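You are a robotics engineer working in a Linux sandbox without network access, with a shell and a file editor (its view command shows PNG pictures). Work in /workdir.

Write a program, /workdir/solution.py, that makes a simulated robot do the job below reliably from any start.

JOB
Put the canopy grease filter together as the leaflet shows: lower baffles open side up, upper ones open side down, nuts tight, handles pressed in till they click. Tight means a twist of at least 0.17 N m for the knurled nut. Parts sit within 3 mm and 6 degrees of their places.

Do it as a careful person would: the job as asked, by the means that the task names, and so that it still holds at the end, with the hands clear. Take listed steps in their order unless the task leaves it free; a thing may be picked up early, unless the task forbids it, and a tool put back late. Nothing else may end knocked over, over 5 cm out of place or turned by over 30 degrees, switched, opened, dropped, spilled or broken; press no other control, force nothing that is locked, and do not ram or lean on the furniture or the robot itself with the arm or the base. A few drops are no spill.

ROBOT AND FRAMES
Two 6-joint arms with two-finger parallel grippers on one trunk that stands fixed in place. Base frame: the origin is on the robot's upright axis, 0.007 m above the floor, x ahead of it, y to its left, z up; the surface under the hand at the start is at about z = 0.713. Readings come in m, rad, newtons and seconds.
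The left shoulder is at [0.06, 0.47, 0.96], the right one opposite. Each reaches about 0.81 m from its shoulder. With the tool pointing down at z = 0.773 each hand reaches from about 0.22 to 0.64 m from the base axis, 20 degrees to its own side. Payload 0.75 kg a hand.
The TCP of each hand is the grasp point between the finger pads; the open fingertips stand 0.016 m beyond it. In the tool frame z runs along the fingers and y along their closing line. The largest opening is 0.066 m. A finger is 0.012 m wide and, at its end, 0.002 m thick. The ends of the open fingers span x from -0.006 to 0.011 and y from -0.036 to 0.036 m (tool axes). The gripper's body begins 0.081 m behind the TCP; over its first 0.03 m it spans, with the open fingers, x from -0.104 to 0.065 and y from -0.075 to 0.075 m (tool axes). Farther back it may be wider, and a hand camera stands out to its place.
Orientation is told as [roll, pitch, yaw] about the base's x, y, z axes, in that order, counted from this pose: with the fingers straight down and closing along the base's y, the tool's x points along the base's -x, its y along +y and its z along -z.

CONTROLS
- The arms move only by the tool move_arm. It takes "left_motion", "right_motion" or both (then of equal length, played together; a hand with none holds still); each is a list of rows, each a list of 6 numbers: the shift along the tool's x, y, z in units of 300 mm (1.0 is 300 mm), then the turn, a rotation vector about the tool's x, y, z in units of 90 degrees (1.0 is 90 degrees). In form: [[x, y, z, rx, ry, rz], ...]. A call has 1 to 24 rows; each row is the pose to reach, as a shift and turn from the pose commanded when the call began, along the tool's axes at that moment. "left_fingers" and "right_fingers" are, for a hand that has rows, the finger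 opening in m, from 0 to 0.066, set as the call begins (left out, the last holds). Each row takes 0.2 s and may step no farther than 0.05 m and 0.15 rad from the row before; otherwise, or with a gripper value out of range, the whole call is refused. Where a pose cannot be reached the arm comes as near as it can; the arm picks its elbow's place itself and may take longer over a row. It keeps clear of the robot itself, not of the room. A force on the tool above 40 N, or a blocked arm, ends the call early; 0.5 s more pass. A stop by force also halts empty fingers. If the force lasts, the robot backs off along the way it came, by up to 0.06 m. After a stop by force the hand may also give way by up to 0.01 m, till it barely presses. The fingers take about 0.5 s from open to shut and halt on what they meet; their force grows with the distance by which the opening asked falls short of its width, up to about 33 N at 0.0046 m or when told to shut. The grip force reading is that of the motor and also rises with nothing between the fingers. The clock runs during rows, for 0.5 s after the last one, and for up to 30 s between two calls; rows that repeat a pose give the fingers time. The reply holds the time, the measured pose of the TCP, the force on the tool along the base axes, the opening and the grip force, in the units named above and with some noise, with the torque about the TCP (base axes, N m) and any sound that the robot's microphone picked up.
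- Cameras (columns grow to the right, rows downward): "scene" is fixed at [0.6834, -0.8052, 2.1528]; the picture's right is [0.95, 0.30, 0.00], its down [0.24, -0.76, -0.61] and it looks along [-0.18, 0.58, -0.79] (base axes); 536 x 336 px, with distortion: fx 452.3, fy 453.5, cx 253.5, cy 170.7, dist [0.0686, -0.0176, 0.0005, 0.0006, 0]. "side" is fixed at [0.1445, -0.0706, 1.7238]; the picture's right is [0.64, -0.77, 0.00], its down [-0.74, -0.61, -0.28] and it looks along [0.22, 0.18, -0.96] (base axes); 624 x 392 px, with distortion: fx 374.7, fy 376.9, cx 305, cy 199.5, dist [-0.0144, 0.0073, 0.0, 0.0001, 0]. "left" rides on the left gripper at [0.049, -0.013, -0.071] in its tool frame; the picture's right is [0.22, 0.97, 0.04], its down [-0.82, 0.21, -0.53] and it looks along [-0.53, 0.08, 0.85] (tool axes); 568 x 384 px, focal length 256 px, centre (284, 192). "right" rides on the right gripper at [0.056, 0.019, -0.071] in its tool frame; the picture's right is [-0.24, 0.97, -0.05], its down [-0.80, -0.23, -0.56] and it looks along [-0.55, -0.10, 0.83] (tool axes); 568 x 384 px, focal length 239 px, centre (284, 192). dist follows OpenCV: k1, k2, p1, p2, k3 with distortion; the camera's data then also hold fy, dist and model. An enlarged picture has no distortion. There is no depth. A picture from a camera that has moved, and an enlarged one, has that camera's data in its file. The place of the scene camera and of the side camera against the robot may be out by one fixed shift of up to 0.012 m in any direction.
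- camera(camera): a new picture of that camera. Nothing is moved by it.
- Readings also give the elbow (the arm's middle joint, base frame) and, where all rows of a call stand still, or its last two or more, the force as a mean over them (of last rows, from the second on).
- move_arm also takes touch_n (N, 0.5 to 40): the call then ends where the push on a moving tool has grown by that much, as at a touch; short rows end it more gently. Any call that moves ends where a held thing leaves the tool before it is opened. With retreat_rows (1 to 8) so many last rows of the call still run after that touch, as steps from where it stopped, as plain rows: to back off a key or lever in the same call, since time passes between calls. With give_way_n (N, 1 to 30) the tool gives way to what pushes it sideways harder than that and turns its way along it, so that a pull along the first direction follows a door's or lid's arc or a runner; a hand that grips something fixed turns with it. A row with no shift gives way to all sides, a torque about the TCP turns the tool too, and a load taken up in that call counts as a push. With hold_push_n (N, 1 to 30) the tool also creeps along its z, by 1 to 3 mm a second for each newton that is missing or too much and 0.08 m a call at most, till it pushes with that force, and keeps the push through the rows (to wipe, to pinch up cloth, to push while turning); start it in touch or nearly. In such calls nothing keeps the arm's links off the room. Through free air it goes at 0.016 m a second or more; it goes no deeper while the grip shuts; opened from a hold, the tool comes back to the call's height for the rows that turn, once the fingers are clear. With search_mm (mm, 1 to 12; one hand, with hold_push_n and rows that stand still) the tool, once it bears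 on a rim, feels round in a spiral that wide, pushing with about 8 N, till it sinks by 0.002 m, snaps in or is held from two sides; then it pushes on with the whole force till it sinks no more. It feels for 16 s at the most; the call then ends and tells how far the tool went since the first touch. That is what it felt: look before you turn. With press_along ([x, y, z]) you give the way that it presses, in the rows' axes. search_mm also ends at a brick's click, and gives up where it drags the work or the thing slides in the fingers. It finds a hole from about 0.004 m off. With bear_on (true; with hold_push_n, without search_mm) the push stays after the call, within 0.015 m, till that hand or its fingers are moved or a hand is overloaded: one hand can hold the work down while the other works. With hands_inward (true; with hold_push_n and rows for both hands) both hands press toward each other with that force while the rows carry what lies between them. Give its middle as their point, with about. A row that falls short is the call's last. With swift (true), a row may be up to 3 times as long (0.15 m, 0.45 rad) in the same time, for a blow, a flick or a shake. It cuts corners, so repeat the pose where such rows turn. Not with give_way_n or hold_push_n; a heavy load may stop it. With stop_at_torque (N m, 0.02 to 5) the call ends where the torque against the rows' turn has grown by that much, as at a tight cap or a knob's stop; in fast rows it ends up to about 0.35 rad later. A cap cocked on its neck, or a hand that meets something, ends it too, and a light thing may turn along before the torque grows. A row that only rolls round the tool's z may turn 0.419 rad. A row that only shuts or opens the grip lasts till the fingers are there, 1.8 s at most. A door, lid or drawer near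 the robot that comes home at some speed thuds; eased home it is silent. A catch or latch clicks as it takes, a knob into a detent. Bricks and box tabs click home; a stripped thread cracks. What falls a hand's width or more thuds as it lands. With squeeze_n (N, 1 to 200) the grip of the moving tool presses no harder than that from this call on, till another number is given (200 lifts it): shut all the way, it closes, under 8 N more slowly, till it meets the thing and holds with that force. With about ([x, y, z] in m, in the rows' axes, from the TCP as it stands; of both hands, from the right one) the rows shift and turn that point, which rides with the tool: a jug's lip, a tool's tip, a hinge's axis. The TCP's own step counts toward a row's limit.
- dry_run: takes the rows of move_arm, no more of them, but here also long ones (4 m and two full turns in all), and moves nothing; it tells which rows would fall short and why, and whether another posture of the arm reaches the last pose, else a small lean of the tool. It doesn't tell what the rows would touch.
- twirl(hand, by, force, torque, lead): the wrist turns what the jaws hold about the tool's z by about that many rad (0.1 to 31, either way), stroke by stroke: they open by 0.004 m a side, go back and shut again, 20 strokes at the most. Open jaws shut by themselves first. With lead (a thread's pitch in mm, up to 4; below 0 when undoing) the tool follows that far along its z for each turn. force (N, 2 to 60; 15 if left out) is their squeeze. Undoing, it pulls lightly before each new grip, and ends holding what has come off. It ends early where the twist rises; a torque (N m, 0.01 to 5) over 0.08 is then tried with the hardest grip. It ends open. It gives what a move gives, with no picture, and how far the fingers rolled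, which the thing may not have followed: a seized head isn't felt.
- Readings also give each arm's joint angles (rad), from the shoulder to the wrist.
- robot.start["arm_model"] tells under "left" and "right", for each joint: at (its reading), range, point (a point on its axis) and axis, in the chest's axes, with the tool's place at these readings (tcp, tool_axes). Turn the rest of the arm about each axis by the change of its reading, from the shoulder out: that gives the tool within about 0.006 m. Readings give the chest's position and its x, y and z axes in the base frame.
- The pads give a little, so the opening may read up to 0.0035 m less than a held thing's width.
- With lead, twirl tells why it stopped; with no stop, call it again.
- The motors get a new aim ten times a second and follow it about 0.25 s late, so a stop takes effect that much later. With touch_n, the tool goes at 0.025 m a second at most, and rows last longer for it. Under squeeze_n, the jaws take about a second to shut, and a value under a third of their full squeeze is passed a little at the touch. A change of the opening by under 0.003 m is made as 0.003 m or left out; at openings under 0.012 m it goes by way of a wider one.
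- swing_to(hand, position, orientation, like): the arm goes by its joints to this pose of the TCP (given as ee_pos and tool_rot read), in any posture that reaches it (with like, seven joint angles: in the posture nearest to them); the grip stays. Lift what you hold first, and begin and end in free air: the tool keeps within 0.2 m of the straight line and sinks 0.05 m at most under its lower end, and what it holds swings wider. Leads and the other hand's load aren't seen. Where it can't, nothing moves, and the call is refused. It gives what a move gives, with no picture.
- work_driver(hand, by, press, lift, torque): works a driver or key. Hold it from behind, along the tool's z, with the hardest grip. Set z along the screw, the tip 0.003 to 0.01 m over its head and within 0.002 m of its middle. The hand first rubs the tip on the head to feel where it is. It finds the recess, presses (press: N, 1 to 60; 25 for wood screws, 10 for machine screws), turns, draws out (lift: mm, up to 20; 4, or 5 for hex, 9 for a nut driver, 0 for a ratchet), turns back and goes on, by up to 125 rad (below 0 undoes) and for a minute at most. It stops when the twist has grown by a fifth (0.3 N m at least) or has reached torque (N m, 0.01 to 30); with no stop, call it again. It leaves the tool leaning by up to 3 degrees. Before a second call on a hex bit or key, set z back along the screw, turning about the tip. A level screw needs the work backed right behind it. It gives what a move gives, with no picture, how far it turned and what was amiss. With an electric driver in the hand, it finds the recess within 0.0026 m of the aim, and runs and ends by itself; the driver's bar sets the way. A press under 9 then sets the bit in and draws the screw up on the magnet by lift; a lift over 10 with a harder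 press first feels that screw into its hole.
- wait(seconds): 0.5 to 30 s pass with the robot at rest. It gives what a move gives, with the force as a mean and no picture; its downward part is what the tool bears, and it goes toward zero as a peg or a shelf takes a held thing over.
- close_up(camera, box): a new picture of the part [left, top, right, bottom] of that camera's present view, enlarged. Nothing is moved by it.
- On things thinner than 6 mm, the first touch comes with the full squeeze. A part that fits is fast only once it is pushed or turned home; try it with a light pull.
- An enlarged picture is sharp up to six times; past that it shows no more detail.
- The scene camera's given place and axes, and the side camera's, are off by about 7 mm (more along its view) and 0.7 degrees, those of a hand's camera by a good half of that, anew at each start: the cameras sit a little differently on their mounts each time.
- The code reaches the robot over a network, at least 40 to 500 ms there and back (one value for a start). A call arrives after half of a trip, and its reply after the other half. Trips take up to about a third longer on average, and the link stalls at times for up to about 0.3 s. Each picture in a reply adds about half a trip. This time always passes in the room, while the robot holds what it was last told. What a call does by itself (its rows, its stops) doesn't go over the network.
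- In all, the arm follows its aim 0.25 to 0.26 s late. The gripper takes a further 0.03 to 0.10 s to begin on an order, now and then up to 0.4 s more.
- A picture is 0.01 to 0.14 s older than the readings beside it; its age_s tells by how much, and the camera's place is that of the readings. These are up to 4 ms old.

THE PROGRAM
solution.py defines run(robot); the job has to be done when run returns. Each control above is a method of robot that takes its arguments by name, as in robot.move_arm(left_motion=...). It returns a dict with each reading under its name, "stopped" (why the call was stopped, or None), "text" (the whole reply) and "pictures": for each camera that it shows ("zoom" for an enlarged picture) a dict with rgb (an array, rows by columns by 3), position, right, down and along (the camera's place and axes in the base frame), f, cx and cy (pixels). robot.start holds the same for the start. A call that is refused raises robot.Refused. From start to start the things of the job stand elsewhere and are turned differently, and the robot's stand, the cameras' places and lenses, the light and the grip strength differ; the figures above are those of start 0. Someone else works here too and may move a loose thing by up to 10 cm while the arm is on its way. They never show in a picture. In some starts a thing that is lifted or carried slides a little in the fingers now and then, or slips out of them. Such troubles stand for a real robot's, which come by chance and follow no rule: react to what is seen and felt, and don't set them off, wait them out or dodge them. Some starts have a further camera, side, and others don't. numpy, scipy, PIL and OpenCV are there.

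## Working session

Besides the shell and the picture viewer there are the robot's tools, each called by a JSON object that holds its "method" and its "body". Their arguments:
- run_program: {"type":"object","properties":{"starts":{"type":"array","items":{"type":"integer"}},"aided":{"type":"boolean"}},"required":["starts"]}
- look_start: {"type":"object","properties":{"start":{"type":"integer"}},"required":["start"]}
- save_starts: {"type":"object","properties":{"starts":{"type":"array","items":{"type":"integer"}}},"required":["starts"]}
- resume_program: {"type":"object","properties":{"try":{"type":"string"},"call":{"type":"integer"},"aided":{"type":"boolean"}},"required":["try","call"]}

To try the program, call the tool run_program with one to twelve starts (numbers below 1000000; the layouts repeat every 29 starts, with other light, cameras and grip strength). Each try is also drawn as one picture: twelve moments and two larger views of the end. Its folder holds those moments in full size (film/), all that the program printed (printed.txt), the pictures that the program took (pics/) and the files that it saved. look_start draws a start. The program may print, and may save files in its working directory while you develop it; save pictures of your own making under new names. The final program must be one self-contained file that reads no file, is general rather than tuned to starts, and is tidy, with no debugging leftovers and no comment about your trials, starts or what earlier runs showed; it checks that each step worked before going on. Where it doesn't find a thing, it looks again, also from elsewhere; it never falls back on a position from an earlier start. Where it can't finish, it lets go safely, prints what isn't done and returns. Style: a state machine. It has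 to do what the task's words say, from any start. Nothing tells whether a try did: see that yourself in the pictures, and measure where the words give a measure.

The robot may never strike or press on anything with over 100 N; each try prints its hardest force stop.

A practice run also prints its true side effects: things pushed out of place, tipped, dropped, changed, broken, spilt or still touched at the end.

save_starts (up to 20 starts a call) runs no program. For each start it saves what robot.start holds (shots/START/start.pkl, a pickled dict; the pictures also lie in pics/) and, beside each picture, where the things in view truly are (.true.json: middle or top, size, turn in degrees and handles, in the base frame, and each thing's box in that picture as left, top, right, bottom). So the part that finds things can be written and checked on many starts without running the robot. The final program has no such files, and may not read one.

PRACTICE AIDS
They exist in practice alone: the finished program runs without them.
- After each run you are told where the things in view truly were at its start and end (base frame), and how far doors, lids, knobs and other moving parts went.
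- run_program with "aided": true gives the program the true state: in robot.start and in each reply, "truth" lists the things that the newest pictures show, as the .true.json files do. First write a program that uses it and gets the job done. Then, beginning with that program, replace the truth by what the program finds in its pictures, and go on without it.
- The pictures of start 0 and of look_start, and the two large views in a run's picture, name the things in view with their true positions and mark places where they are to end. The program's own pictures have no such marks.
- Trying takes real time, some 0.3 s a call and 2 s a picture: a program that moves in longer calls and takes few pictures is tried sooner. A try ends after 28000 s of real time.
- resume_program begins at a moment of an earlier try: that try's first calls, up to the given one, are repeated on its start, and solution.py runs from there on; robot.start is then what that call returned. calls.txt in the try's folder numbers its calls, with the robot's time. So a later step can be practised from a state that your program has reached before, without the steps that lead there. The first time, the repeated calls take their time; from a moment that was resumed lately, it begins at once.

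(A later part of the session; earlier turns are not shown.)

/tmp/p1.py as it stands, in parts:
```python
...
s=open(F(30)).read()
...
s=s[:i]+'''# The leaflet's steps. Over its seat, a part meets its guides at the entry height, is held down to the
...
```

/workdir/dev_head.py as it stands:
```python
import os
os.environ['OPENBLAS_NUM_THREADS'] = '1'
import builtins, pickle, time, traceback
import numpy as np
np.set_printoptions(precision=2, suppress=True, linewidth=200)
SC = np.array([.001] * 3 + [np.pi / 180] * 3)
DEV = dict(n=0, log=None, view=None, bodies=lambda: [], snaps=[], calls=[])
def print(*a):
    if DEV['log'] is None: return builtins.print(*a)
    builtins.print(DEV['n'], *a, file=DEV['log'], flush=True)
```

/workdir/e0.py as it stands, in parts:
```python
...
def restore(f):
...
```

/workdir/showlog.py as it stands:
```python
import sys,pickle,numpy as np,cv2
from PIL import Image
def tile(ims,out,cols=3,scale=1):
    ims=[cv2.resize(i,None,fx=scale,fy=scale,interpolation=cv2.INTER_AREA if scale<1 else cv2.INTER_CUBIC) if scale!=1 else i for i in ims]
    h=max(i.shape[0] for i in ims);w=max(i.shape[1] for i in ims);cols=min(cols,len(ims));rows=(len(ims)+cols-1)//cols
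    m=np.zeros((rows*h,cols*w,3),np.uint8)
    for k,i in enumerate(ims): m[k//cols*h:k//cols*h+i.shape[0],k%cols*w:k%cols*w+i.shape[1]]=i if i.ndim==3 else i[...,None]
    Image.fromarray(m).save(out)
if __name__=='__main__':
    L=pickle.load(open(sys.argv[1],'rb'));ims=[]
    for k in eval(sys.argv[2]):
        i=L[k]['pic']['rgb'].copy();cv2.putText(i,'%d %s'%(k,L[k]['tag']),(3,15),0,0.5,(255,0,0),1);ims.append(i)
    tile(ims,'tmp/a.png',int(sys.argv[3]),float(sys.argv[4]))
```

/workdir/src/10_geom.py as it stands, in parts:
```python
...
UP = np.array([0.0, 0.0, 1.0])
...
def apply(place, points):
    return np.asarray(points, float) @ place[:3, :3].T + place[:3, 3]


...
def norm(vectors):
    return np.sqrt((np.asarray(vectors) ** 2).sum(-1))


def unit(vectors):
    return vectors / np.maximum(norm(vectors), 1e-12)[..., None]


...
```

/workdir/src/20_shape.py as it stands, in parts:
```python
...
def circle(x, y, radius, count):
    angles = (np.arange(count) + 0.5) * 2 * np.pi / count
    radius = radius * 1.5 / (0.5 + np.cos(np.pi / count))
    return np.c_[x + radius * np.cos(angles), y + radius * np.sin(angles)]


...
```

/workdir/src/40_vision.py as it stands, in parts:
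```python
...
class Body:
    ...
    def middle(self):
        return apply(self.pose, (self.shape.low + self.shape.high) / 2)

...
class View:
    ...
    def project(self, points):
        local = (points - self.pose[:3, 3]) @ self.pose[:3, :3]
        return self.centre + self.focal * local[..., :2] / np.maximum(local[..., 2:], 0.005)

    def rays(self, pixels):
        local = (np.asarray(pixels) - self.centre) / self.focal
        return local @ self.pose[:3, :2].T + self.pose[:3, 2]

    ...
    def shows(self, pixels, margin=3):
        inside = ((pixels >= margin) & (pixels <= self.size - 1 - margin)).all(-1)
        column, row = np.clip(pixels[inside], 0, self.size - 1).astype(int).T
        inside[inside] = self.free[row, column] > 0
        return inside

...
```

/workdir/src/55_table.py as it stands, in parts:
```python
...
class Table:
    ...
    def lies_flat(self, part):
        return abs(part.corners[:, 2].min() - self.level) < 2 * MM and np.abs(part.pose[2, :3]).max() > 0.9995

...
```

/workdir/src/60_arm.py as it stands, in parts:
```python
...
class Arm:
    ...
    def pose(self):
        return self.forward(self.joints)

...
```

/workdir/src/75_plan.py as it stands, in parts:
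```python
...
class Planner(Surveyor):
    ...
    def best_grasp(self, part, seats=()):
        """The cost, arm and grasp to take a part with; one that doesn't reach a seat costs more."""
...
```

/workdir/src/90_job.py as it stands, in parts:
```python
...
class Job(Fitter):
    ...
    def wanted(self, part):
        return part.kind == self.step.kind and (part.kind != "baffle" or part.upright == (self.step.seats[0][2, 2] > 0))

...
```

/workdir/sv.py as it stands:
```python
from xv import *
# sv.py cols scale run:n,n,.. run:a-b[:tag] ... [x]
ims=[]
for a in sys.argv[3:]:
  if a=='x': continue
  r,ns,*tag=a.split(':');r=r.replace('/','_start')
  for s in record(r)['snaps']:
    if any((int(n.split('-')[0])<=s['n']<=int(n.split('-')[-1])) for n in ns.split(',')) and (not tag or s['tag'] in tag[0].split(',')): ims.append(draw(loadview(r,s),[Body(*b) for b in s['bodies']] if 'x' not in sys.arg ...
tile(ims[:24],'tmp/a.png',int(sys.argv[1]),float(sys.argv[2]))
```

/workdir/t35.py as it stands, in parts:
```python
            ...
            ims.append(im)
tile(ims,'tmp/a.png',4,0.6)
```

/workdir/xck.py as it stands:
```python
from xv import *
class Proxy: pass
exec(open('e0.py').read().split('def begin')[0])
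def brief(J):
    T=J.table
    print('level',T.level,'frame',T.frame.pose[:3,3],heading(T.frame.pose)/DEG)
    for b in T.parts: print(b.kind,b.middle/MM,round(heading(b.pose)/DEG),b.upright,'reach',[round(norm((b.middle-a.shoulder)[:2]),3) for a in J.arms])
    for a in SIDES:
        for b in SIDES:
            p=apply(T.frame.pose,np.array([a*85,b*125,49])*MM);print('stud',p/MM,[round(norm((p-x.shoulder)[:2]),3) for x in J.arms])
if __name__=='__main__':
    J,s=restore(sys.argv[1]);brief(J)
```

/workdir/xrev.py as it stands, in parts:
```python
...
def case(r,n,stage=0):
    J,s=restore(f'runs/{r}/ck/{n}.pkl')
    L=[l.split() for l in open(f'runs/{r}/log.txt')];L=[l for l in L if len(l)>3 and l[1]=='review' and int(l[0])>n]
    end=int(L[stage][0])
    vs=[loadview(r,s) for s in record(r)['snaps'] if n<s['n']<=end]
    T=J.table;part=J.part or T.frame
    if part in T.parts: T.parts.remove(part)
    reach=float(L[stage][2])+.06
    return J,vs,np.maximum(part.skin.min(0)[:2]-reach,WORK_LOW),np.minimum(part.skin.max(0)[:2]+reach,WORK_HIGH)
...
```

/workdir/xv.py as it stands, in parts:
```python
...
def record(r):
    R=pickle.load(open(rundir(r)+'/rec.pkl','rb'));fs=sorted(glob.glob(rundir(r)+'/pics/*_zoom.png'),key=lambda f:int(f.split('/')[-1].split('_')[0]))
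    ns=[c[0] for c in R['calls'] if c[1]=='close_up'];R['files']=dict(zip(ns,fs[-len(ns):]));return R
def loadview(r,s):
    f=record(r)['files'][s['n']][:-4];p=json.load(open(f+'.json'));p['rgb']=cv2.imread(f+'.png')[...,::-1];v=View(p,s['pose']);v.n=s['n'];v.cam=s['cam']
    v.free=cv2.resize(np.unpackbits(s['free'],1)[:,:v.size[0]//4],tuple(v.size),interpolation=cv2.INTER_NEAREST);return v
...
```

```bash
cd /workdir; cat > lb.sh <<'EOF'
# brief log
awk -v a=$2 -v b=$3 '$1>=a && $1<=b && $2!="frame" && $2!="load" && !($2=="nut" && $4~/\[/) && $2!="on" && $2!="rolled" && $2!="pulled" && $2!="lower"' runs/$(echo $1 | sed 's/\//_start/')/log.txt | sed 's/array//g; s/  */ /g' | cut -c1-${4:-130}
EOF
echo S9; sh lb.sh 028/9 440 520; echo S3; sh lb.sh 028/3 640 760; echo S1; sh lb.sh 028/1 180 260
```

```text
S9
444 == clear nut 0.0
446 confirm nut 0.84 [ 0.6 0.05 0.13 -0.03 0.06 0.02]
454 take left nut room 15.8 (2, ([1.1, 0.1])) (2, ([1.82, 0.42])) w 22.9 0.7 [ 0.02 0.53 0.55 -0.03 -0. -0.21]
456 spot 600 0.1 [0.5 0.44]
462 == clear nut 0.0
464 confirm nut 0.83 [ 0.65 0.31 0.03 -0.03 0.06 0.03]
468 take left nut room 15.8 (1, ([0.69, 0.01])) (0, ([0.94, 0.46])) w 22.1 4.5 [-0.42 0.67 -0.65 -0.08 0.32 0.15]
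470 spot 600 0.12 [0.51 0.47]
476 == clear nut 0.0
478 confirm nut 0.83 [ 0.34 0.04 0.18 -0.07 0.05 -0.02]
485 take left nut room 15.8 (2, ([1.17, 0.97])) (2, ([0.72, 1.14])) w 22.1 0.8 [ 0.4 0.48 -1.15 -0.01 -0.06 -0.01]
487 spot 600 0.08 [0.51 0.47]
492 == clear nut 0.0
494 confirm nut 0.84 [ 0.84 1.23 0.12 -0.04 0.05 0.02]
499 take left nut room 15.8 (1, ([1.08, 0.13])) (1, ([0.89, 0.5 ])) w 22.9 2.0 [ 0.62 0.41 -0.61 0.06 -0.2 0.28]
501 spot 600 0.11 [0.51 0.49]
506 == clear nut 0.0
508 confirm nut 0.84 [ 0.54 0.47 0.25 -0.03 0.02 0.01]
514 take left nut room 15.8 (0, ([0.56, 0.03])) (2, ([1.63, 0.47])) w 22.9 0.0 [-0.97 0.65 -0.09 -0.06 0.1 -0.05]
516 spot 600 0.08 [0.52 0.49]
S3
644 review 0.05 5
644 follow 0.63 [ 1. 0.06 -0.97 0.28 -0.1 0.06]
644 guesses [0. 0. 0.28 0.18]
644 found nut [382.88 392.62 6.38] -122 [ 0.02 -0.01 -1. ]
644 nut 0.91/0.50 | 0.45/0.48
644 == fetch nuts 7.0 left [0.38 0.39] [-3.5 0. 9. ] [0. 0. 1.]
646 confirm nut 0.91 [ 0.01 0.04 0.3 0.09 -0.03 -0.01]
655 take left nut room 15.8 (5, ([0.68, 0.56])) (1, ([0.36, 0. ])) w 22.7 3.2 [ 0.32 -0.82 0.1 0.04 -0.04 -0.64]
657 spot 600 15.81 [0.49 0.29]
665 == fetch nuts 7.0 left [0.49 0.28] [-3.38 0.91 9. ] [0. 0. 1.]
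667 confirm nut 0.9 [-0.3 -0.15 0.48 -0.02 0.01 -0.11]
672 take left nut room 12.6 (2, ([0.61, 0.13])) (0, ([0.41, 0.31])) w 22.1 2.8 [ 0.37 0.49 -0.42 0.17 0.08 -0.07]
674 spot 600 15.22 [0.51 0.27]
679 == fetch nuts 7.0 left [0.51 0.27] [-3.5 0. 9. ] [0. 0. 1.]
681 confirm nut 0.91 [-0.49 0.86 0.39 0.04 0. 0.04]
687 take left nut room 15.8 (0, ([0.49, 1.8 ])) (2, ([1.48, 0.1 ])) w 22.7 2.7 [-0.52 -1.27 0.72 0.06 0.24 -0.33]
689 spot 600 15.64 [0.51 0.29]
694 == fetch nuts 7.0 left [0.51 0.29] [-3.5 0. 9. ] [0. 0. 1.]
696 confirm nut 0.92 [-0.02 0.1 0.33 0.01 -0.04 -0.01]
701 take left nut room 15.8 (1, ([0.66, 0.24])) (1, ([0.63, 0.91])) w 22.7 -0.1 [ 0.5 0.41 -0.93 -0.11 -0.28 0.29]
703 spot 600 15.24 [0.5 0.27]
709 == fetch nuts 7.0 left [0.5 0.27] [-3.5 0. 9. ] [0. 0. 1.]
711 confirm nut 0.94 [ 0.09 -0.23 0.2 -0.01 0.02 -0.06]
719 take left nut room 13.0 (2, ([0.38, 0. ])) (2, ([1.49, 0.45])) w 22.7 2.6 [-0.22 -0.69 0.31 -0.15 0.1 -0.21]
721 spot 600 15.64 [0.52 0.28]
726 == fetch nuts 7.0 left [0.52 0.28] [-3.5 0. 9. ] [0. 0. 1.]
728 confirm nut 0.91 [ 0.14 0.46 0.41 0.03 -0.02 0.09]
732 take left nut room 15.8 (0, ([0.27, 1.29])) (1, ([0.89, 0.42])) w 22.7 4.7 [ 1.03 -0.87 0.32 -0.23 -0.19 0.15]
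734 spot 600 15.12 [0.49 0.27]
739 == fetch nuts 7.0 left [0.49 0.26] [ 3.38 -0.91 9. ] [0. 0. 1.]
742 confirm nut 0.92 [-0.04 -0.31 0.46 0.02 -0. 0.04]
749 take left nut room 11.2 (4, ([1.12, 0.57])) (0, ([0.78, 0.09])) w 22.1 2.6 [ 1.52 -0.17 0.1 0.14 -0.3 0.35]
751 spot 600 14.97 [0.5 0.27]
756 == fetch nuts 7.0 left [0.5 0.27] [-3.5 0. 9. ] [0. 0. 1.]
759 confirm nut 0.93 [-0.23 0.16 0.36 0. 0.02 -0.02]
S1
181 spot 600 1.47 [ 0.33 -0.06]
187 == fetch lower baffles 0.77 left [ 0.33 -0.06] [0. 0. 4.] [-0.17 0. -0.98]
191 confirm baffle 0.86 [-0.11 1.83 -1.17 0.01 -0.08 0.08]
196 take left baffle room 15.8 (1, ([0.96, 1.43])) (1, ([0.72, 0.31])) w 29.0 4.1 [ 0.53 -0.32 -0.41 -0.02 -0.19 0.21]
204 in [-0.06 0.06 -0.46 -0.05 -0.08 -0.25]
207 inspect 0.88 388 [-0.14 -0.35 0.03 -0.14 -0.84 0.66] 1.097905919503969
207 == clear nut 2.2120735228907753
210 confirm nut 0.84 [ 0.39 0.13 0.53 -0.04 0.04 -0.1 ]
219 take left nut room 9.4 (3, ([1.08, 0.69])) (2, ([2.26, 1.96])) w 22.4 0.1 [ 0.03 -1.85 2.6 -0.14 -0.08 0.18]
221 spot 600 0.61 [ 0.37 -0.05]
227 == clear nut 0.0
231 confirm nut 0.89 [-2.4 -1.08 0.28 0.01 0.03 -0. ]
235 take right nut room 15.8 (0, ([0.44, 1.5 ])) (1, ([0.6 , 1.09])) w 22.4 0.2 [ 0.27 0.59 -1.1 0.05 0.22 0.15]
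237 spot 600 0.1 [ 0.36 -0.05]
243 == clear nut 0.0
245 confirm nut 0.93 [-0.4 0.67 -0.08 0.01 0.01 -0.05]
251 take right nut room 15.8 (0, ([0.92, 2.21])) (2, ([1.27, 0.86])) w 22.1 0.3 [-1.08 0.16 -0.67 0.04 0.17 0.09]
253 spot 600 0.08 [ 0.35 -0.05]
259 == clear nut 0.0
```

```bash
cd /workdir && cat > xpl.py <<'EOF'
from xck import *
def ck(a):
    r,n=a.replace('/','_start').split(':');ns=sorted(int(f.split('/')[-1][:-4]) for f in glob.glob(f'runs/{r}/ck/*.pkl'))
    n=min(ns,key=lambda k:abs(k-int(n)));return restore(f'runs/{r}/ck/{n}.pkl')[0],n
def planpic(J,text,s=0.62):
    T=J.table;im=np.full((int(700*s),int(1000*s),3),255,np.uint8)
    px=lambda p:np.int32(np.c_[(0.7-np.asarray(p)[:,1])*1000*s,(0.85-np.asarray(p)[:,0])*1000*s]*8)
    col=dict(frame=(0,0,0),baffle=(0,150,0),comb=(150,0,150),strip=(255,0,0),nut=(200,150,0),handle=(0,0,255),block=(120,120,120))
    for b in T.bodies:
        if b in T.fitted and b.kind!='nut': continue
        cv2.polylines(im,[cv2.convexHull(px(b.corners))],True,col[b.kind] if b.upright or b.kind!='baffle' else (0,190,220),1 if T.lies_flat(b) else 2,16,3)
    cv2.polylines(im,[px(apply(T.wall,[(-1,0,0),(1,0,0)])),px(apply(T.leaflet,[(-.21,0,0),(.21,0,0)]))],False,(255,128,0),1,16,3)
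    cv2.polylines(im,[px(T.area)],True,(220,220,220),1,16,3)
    for a in J.arms: cv2.circle(im,tuple(px([a.shoulder])[0].tolist()),int(594*s*8),(220,220,255),1,16,3)
    cv2.putText(im,text,(3,15),0,0.5,(255,0,255),1);return im
if __name__=='__main__':
    ims=[]
    for a in sys.argv[1:]:
        J,n=ck(a);ims.append(planpic(J,a.split(':')[0]+' %d %s'%(n,J.step.name)))
        print(a,J.step.name,[((p.middle[:2]*1000).round().tolist(),round(J.best_grasp(p,J.goals)[0],1)) for p in J.table.parts if J.wanted(p)])
    tile(ims,'tmp/a.png',2,1)
EOF
for s in 9 11 6 13 5; do grep -m2 -A0 "== clear" runs/028_start$s/log.txt | tr '\n' ' '; grep "== clear" runs/028_start$s/log.txt | awk '{printf "%s:%s ", $1,$4}' | cut -c1-200; echo; done; python xpl.py 028/1:207 028/9:400 028/2:434 028/11:440 028/6:1200 028/13:1400
```

```text
429 == clear nut 0.0 -- 444 == clear nut 0.0 429:nut 444:nut 462:nut 476:nut 492:nut 506:nut 521:nut 536:nut 549:nut 564:nut 580:nut 594:nut 608:nut 621:nut 636:nut 652:nut 667:nut 682:nut 699:nut 712:nut 726:nut 741:nut 756:strip 770:strip 788:

61 == clear block 0.0 -- 371 == clear handle 0.0 61:block 371:handle 387:handle 403:handle 424:handle 439:handle 451:handle 466:handle 481:handle 496:handle 511:handle 527:handle 541:handle 556:handle 570:handle 584:handle 596:handle 610:handle 626:

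62 == clear block 0.0 -- 519 == clear nut 0.404128662026186 62:block 519:nut 535:nut 552:nut 567:nut 1088:block 1101:block 1116:block 1128:block 1143:block 1156:block 1173:handle 1185:handle 1200:block 1218:block 1231:block 1244:block 1257:block 1269:block 128

1214 == clear handle 0.0 -- 1231 == clear block 0.0 1214:handle 1231:block 1244:block 1258:block 1271:block 1284:block 1296:handle 1310:handle 1322:handle 1334:handle 1349:handle 1362:block 1376:block 1389:block 1402:block 1414:block 1429:block 1442:bl

61 == clear block 0.06092348395734171 -- 391 == clear baffle 0.5379688389550804 61:block 391:baffle 630:nut 650:nut 666:nut 685:nut 702:nut 716:nut 732:nut 747:nut 764:nut 783:nut 799:nut 819:nut 835:nut 851:nut 865:nut 880:nut 899:nut 916:nut 934:nut 952:nut 968:nut 982:nut 998:

028/1:207 lower baffles [([391.0, 4.0], np.float64(inf))]
028/9:400 upper baffles [([419.0, 564.0], np.float64(2.2)), ([315.0, 418.0], np.float64(1.0)), ([453.0, 380.0], np.float64(inf))]
028/2:434 clamp strips [([653.0, 466.0], np.float64(3.3))]
028/11:440 upper baffles [([372.0, 436.0], np.float64(inf)), ([397.0, 399.0], np.float64(inf))]
028/6:1200 nuts [([594.0, 23.0], np.float64(inf))]
028/13:1400 nuts [([627.0, 82.0], np.float64(inf))]
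```

View /workdir/tmp/a.png

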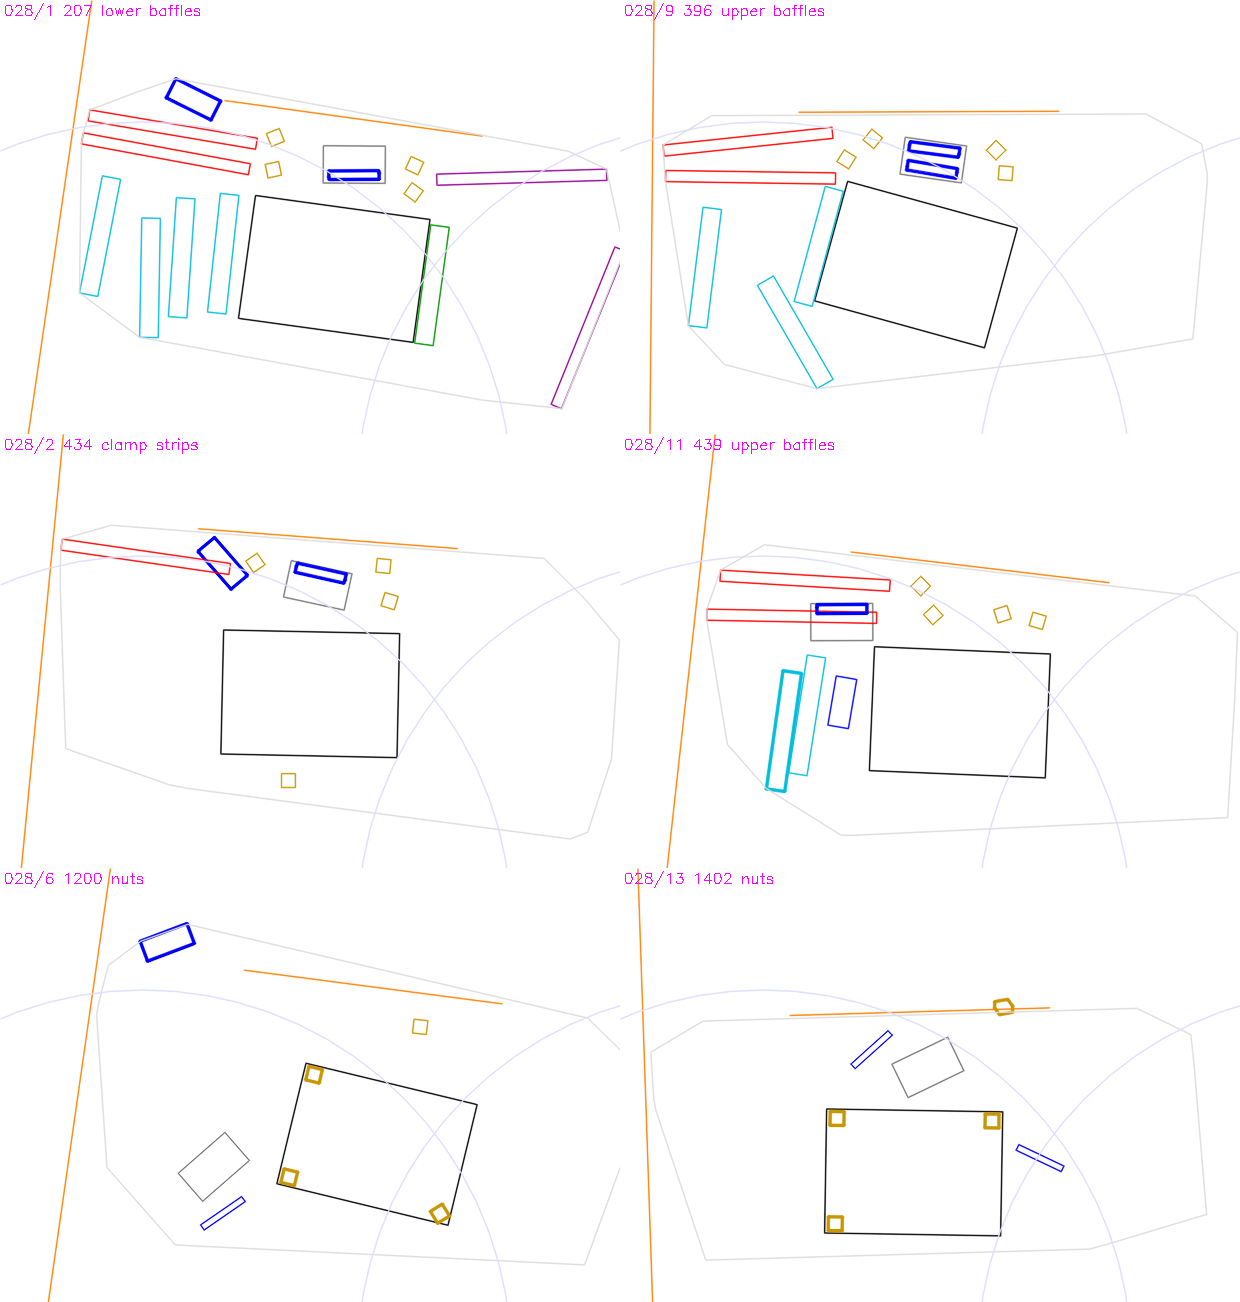

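```bash
cd /workdir && cat > xdrop.py <<'EOF'
from xv import *
for d in sorted(glob.glob('runs/'+sys.argv[1])):
    r=d.split('/')[1];C=record(r)['calls'];L=[l.split() for l in open(d+'/log.txt')]
    takes=[(int(l[0]),l[3]) for l in L if len(l)>3 and l[1]=='take']
    for k,(n,fn,kw,rep) in enumerate(C):
        if fn=='move_arm' and rep['stopped'] and 'left the tool' in rep['stopped']:
            a='left' if 'left_motion' in kw else 'right';i=max(j for j,t in enumerate(takes) if t[0]<=n);t=takes[i]
            g=C[t[0]-1][3];p=np.array(rep[a+'_ee_pos'])-g[a+'_ee_pos']
            print(r[4:],n,t[1],'take#',i,'of',len(takes),'calls',n-t[0],'dt %.1f'%(rep['t']-g['t']),'t %.0f'%rep['t'],rep['stopped'][8:18],len(kw[a+'_motion']),'d',(p*1000).round(),'w',g[a+'_grip_width'],C[k-1][3].get(a+'_grip_width'),rep.get('heard'))
EOF
python xdrop.py '028_*'
```

```text
start1 135 baffle take# 2 of 36 calls 3 dt 4.7 t 276 in row 7 ( 10 d [ 26. 150.  73.] w 0.029 None None
start1 306 nut take# 11 of 36 calls 3 dt 4.3 t 578 in row 5 ( 5 d [17. -8. 16.] w 0.0221 None None
start13 107 baffle take# 2 of 54 calls 1 dt 1.8 t 182 in row 4 ( 4 d [-0. -0. 26.] w 0.03 0.03 None
start13 695 nut take# 23 of 54 calls 1 dt 2.0 t 1117 in row 4 ( 4 d [ 1. -2. 26.] w 0.0226 0.0226 None
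start13 734 nut take# 25 of 54 calls 3 dt 3.4 t 1181 in row 4 ( 4 d [-26.   7.  14.] w 0.0222 None None
start13 1518 block take# 53 of 54 calls 1 dt 1.8 t 2978 in row 4 ( 4 d [ 0. -0. 25.] w 0.0589 0.0589 None
start15 342 baffle take# 13 of 37 calls 3 dt 4.2 t 626 in row 4 ( 11 d [-12. -46.  71.] w 0.0294 None None
start15 597 nut take# 21 of 37 calls 3 dt 4.7 t 1076 in row 6 ( 24 d [-17. -35.  69.] w 0.0224 None None
start2 144 baffle take# 4 of 19 calls 3 dt 3.8 t 246 in row 4 ( 13 d [18. 41. 68.] w 0.0291 None None
start4 623 handle take# 21 of 35 calls 1 dt 2.1 t 1166 in row 5 ( 5 d [-1. -3. 19.] w 0.0081 0.0081 None
start5 313 baffle take# 13 of 44 calls 3 dt 3.8 t 512 in row 4 ( 24 d [  5. -44.  54.] w 0.0294 None None
start6 357 baffle take# 13 of 67 calls 3 dt 4.3 t 654 in row 5 ( 11 d [ 36. -75.  72.] w 0.0293 None None
start6 506 nut take# 19 of 67 calls 3 dt 4.5 t 900 in row 7 ( 7 d [-61. 100.  19.] w 0.0224 None None
start6 577 nut take# 23 of 67 calls 1 dt 2.0 t 1006 in row 4 ( 4 d [ 0. -2. 23.] w 0.022 0.022 None
start6 698 nut take# 25 of 67 calls 4 dt 5.7 t 1213 in row 7 ( 18 d [-157.   34.   53.] w 0.0224 None None
start6 849 nut take# 33 of 67 calls 3 dt 4.0 t 1459 in row 4 ( 5 d [ 6.  1. 21.] w 0.022 None None
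start6 969 nut take# 36 of 67 calls 1 dt 2.2 t 1672 in row 4 ( 4 d [-1.  1. 23.] w 0.022 0.022 None
```

```bash
cd /workdir && sh lb.sh 028/13 680 770; sh lb.sh 028/13 880 1150 | grep -v "confirm handle\|confirm block\|guesses\|follow"; python sv.py 4 0.66 028/13:733,737-745,903-925
```

```text
680 spot 600 0.76 [ 0.37 -0. ]
685 == fetch nuts 0.2 left [ 0.37 -0. ] [-3.5 0. 2.8] [ 0. 0. -1.]
688 confirm nut 0.92 [ 0.62 -0.13 0.31 0.01 0.02 0.02]
694 take left nut room 15.8 (0, ([0.14, 1.96])) (2, ([1.25, 0.86])) w 22.599999999999998 -1.0 [ 0.77 -1.23 3.36 -0.18 -0.1 -0.06]
695 < move_arm stopped in row 4 (left hand): the held thing left the tool; the commanded p 
695 Setback: the nut has slipped out of the fingers
710 review 0.05 5
710 guesses [0.27 0.17 0. 0. ]
710 found nut [366.89 -4.99 8.13] -20 [ 0.02 0.03 -1. ]
710 nut 0.84/0.50 | 0.53/0.41
710 == fetch nuts 7.06 left [ 0.37 -0. ] [-3.45 0. 9.61] [0.17 0. 0.98]
712 confirm nut 0.91 [-0.22 -0.43 -0.48 1.04 0.19 -0.01]
717 take left nut room 15.8 (0, ([0.99, 1.58])) (2, ([0.36, 0.91])) w 22.2 1.6 [-0.19 0.3 -0.9 -0.04 0.02 0.18]
719 spot 600 15.86 [0.36 0.04]
724 == fetch nuts 7.0 left [0.36 0.04] [-3.5 0. 9. ] [0. 0. 1.]
726 confirm nut 0.89 [ 0.02 -1.48 0.46 -0.01 -0. 0.08]
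731 take left nut room 15.8 (2, ([1.01, 0.03])) (0, ([0.53, 0.02])) w 22.2 2.0 [ 0.1 -1.15 -0.09 0.01 -0.22 -0.3 ]
733 spot 600 15.51 [0.33 0.05]
734 < move_arm stopped in row 4 (left hand): the held thing left the tool; the commanded p 
734 Setback: the nut has slipped out of the fingers
748 review 0.13 5
748 follow 0.76 [-0.74 0.05 -0.18 0.05 0.12 0.04]
748 guesses [0.34 0.29 0. 0. ]
748 nut 0.56/0.49 | 0.56/0.49
766 review 0.25 11
766 follow 0.76 [-0.18 -0.05 -0.34 0.02 0.16 0.05]
766 guesses [0.29 0.26 0.28 0.21]
766 nut 0.59/0.50 | 0.58/0.50
894 < move_arm stopped in row 14 (left hand): the torque grew by the amount asked; the com 
906 tight [0.04 0.03 0.08 0.17 0.23 0.36 0.36] 0.05 0.0222
908 == fetch nuts 7.95 left [0.64 0.12] [0. 2.17 5.9 ] [ 0.57 -0.82 0. ]
910 confirm nut 0.84 [-0.62 -0.69 0.89 3.73 -1.88 0.35]
916 take left nut room 11.7 (2, ([0.49, 0.6 ])) (1, ([1.02, 0.05])) w 0.0 1.3 [ 0.84 -1.68 0.74 -0.4 -0.31 -0.15]
917 Setback: the nut is not between the fingers
928 review 0.05 4
928 nut 0.61/0.50 | 0.60/0.50
940 review 0.13 9
940 nut 0.57/0.50 | 0.57/0.50
958 review 0.25 15
958 nut 0.53/0.50 | 0.50
986 review 1 25
986 nut 0.55/0.50 | 0.54/0.50
1015 review 1 35
1015 nut 0.55/0.50 | 0.53/0.50
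1015 Setback: there is no part left for the nuts
1026 review 0.13 5
1026 nut 0.53/0.50 | 0.53/0.50
1044 review 0.25 11
1044 nut 0.62/0.50 | 0.56
1073 review 1 21
1073 nut 0.58/0.50 | 0.55
1102 review 1 31
1102 nut 0.56 | 0.56/0.50
1102 Setback: there is no part left for the nuts
1118 review 0.13 5
1118 nut 0.55/0.50 | 0.53/0.50
1134 review 0.25 11
1134 found nut [637.85 328.92 40.01] 74 [0.01 0.8 0.6 ]
1134 nut 0.83/0.50 | 0.80/0.50
1134 == fetch nuts 8.6 left [0.64 0.33] [0. 2.17 5.9 ] [ 0.34 -0.94 0. ]
1137 confirm nut 0.86 [-0.47 -0.79 -0.4 0.32 -0.73 -0.28]
1142 take left nut room 6.3 (0, ([0.88, 0.62])) (2, ([0.84, 0.63])) w 0.0 0.8 [-1.21 -0.03 -1.42 0.14 0.3 -0.02]
1143 Setback: the nut is not between the fingers
```

View /workdir/tmp/a.png

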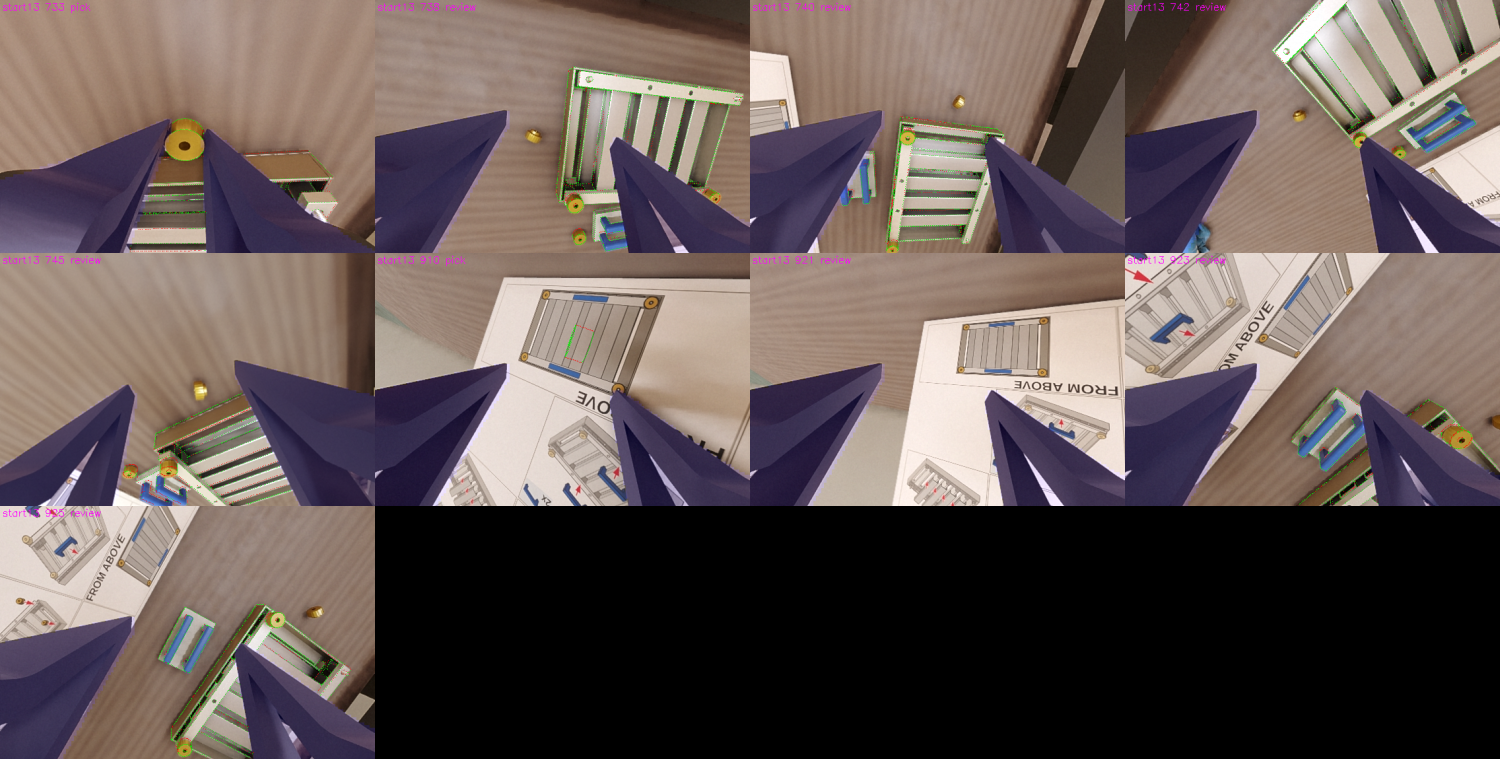

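```bash
cd /workdir && cat > t36.py <<'EOF'
from xck import *
r='028_start13';J,_=restore(f'runs/{r}/ck/908.pkl');T=J.table
V={s['n']:loadview(r,s) for s in record(r)['snaps'] if 737<=s['n']<=1143}
# triangulate
A=0;b=0
for n,p in ((738,(534-375,135)),(740,(959-750,102)),(742,(1300-1125,115)),(745,(201,391-253))):
    d=unit(V[n].rays(np.array(p)/.66));M=np.eye(3)-np.outer(d,d);A=A+M;b=b+M@V[n].pose[:3,3]
P=np.linalg.solve(A,b);print(P-T.level*UP)
L=sorted([v for v in V.values() if v.shows(v.project(P[None]),20)[0]],key=lambda v:norm(v.pose[:3,3]-P)/v.focal)
ims=[]
for v in L[:10]:
    k=v.focal/((P-v.pose[:3,3])@v.pose[:3,2])*.02;c=v.project(P);s=150/k
    im=cv2.warpAffine(v.rgb,np.array([[s,0,150-s*c[0]],[0,s,150-s*c[1]]]),(300,300),flags=cv2.INTER_CUBIC);cv2.putText(im,str(v.n),(3,15),0,.5,(255,0,255));ims.append(im)
tile(ims,'tmp/a.png',5,1)
EOF
python t36.py
```

```text
[0.36 0.04 0.01]
```

View /workdir/tmp/a.png

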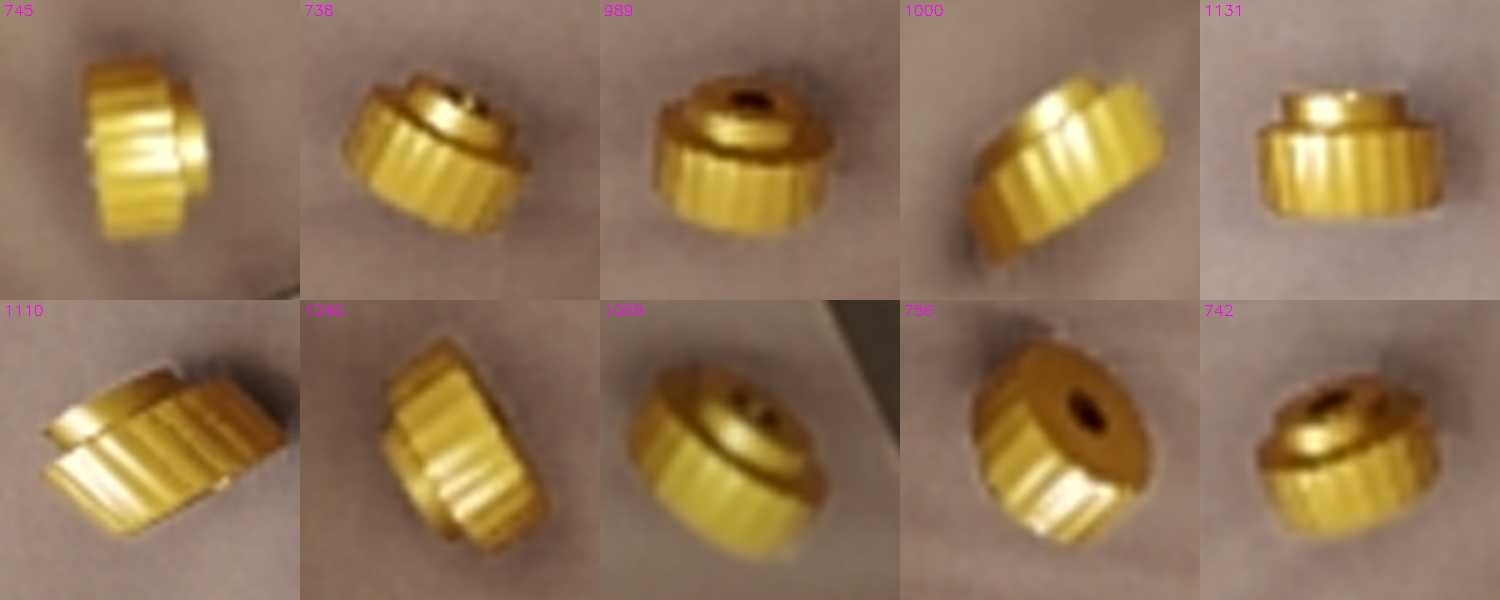

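```bash
cd /workdir && for s in 0 4 6 8 13; do grep -B1 "does not lie" runs/028_start$s/log.txt | grep inspect | sed "s/^/$s: /; s/  */ /g" | cut -c1-90; done; python - <<'EOF'
import glob,re,numpy as np,collections
np.set_printoptions(precision=2,suppress=True,linewidth=200)
D=collections.defaultdict(list)
for f in glob.glob('/workdir/runs/028_*/log.txt'):
    for l in open(f):
        if '== fetch' in l: k=l.split()[3]
        if ' inspect ' in l: v=[float(x) for x in re.findall(r'-?\d+\.?\d*',l)];D[k].append((v[1],max(v[5],v[8]),abs(v[9]),max(np.hypot(v[3],v[4]),np.hypot(v[6],v[7]))))
for k,v in D.items(): print(k,len(v),'\n',np.quantile(v,[0,.1,.5,.9,.97,1],axis=0).T)
EOF
python sv.py 4 0.66 028/4:247,311,500,552 028/6:243 028/8:414 028/13:427 028/0:536
```

```text
0: 536 inspect 0.78 182 [-0.11 -0.15 4.63 0.87 -0.14 2.92] 0.13046677844541263
0: 570 inspect 0.83 264 [ 0.99 -0.4 7.63 0.77 -0.42 4.28] 1.0802883044478455
0: 605 inspect 0.8 265 [ 1.22 -0.36 6.73 0.7 -0.37 4.63] 0.4005076487266497
0: 642 inspect 0.86 264 [ 0.82 -0.27 8.33 0.86 -0.3 4.33] 1.5987147633048076
0: 685 inspect 0.8 254 [ 1.74 0.16 6.53 -0.22 0.13 3.27] -1.0277561668879713
4: 247 inspect 0.44 275 [ 0.88 -0.02 1.64 0.55 -0.02 1.62] -0.12056994390643443
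4: 311 inspect 0.41 354 [0.7 0.05 5.44 0.77 0.07 1.8 ] -0.25381858602727614
4: 350 inspect 0.43 260 [0.75 0.38 4.06 1.09 0.36 7.78] 0.028876120344247712
4: 500 inspect 0.84 233 [-0.63 -0.29 4.77 -0.53 -0.29 4.25] 0.12040934528297642
4: 552 inspect 0.84 229 [-0.53 -0.36 4.39 0.58 -0.36 5.37] 0.44998330486713795
4: 659 inspect 0.84 187 [-0.45 0.18 5.97 0.14 0.19 4.42] 0.9241344876971732
6: 243 inspect 0.43 336 [ 0.56 0.81 -0.4 1.13 0.81 0.85] -0.7744230244295852
8: 414 inspect 0.87 236 [ 0.27 -0.1 1.38 0.79 -0.07 5.46] -1.2866833166841851
13: 427 inspect 0.78 261 [ 0.68 -0.67 3.53 0.43 -0.66 4.88] -0.1237087986542304
13: 462 inspect 0.76 272 [ 0.39 -0.25 5.23 0.64 -0.31 -0.35] 0.44837061183380833
lower 59 
 [[ 0.63  0.7   0.78  0.88  0.89  0.91]
 [-0.9  -0.47  0.97  2.29  2.83  4.74]
 [ 0.    0.34  1.08  2.19  2.54  6.39]
 [ 0.09  0.38  0.78  1.1   1.24  1.3 ]]
combs 26 
 [[ 0.41  0.43  0.76  0.83  0.85  0.85]
 [-0.34  0.15  0.73  3.2   6.03  7.78]
 [ 0.03  0.12  0.33  1.1   1.29  1.48]
 [ 0.07  0.42  0.83  1.24  1.35  1.39]]
upper 40 
 [[ 0.66  0.76  0.82  0.88  0.9   0.91]
 [-0.62  0.19  0.92  1.83  2.03  2.09]
 [ 0.01  0.13  0.48  0.97  1.01  1.85]
 [ 0.1   0.22  0.5   1.07  1.23  1.37]]
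clamp 25 
 [[ 0.72  0.78  0.84  0.89  0.9   0.92]
 [-0.15  0.22  2.08  6.65  7.83  8.33]
 [ 0.03  0.09  0.61  1.21  2.61  5.22]
 [ 0.48  0.51  0.74  1.19  2.05  2.85]]
handles 3 
 [[0.52 0.53 0.57 0.61 0.62 0.62]
 [1.61 1.65 1.83 2.53 2.66 2.71]
 [0.46 0.7  1.64 1.68 1.69 1.69]
 [0.58 0.72 1.25 1.46 1.5  1.52]]
```

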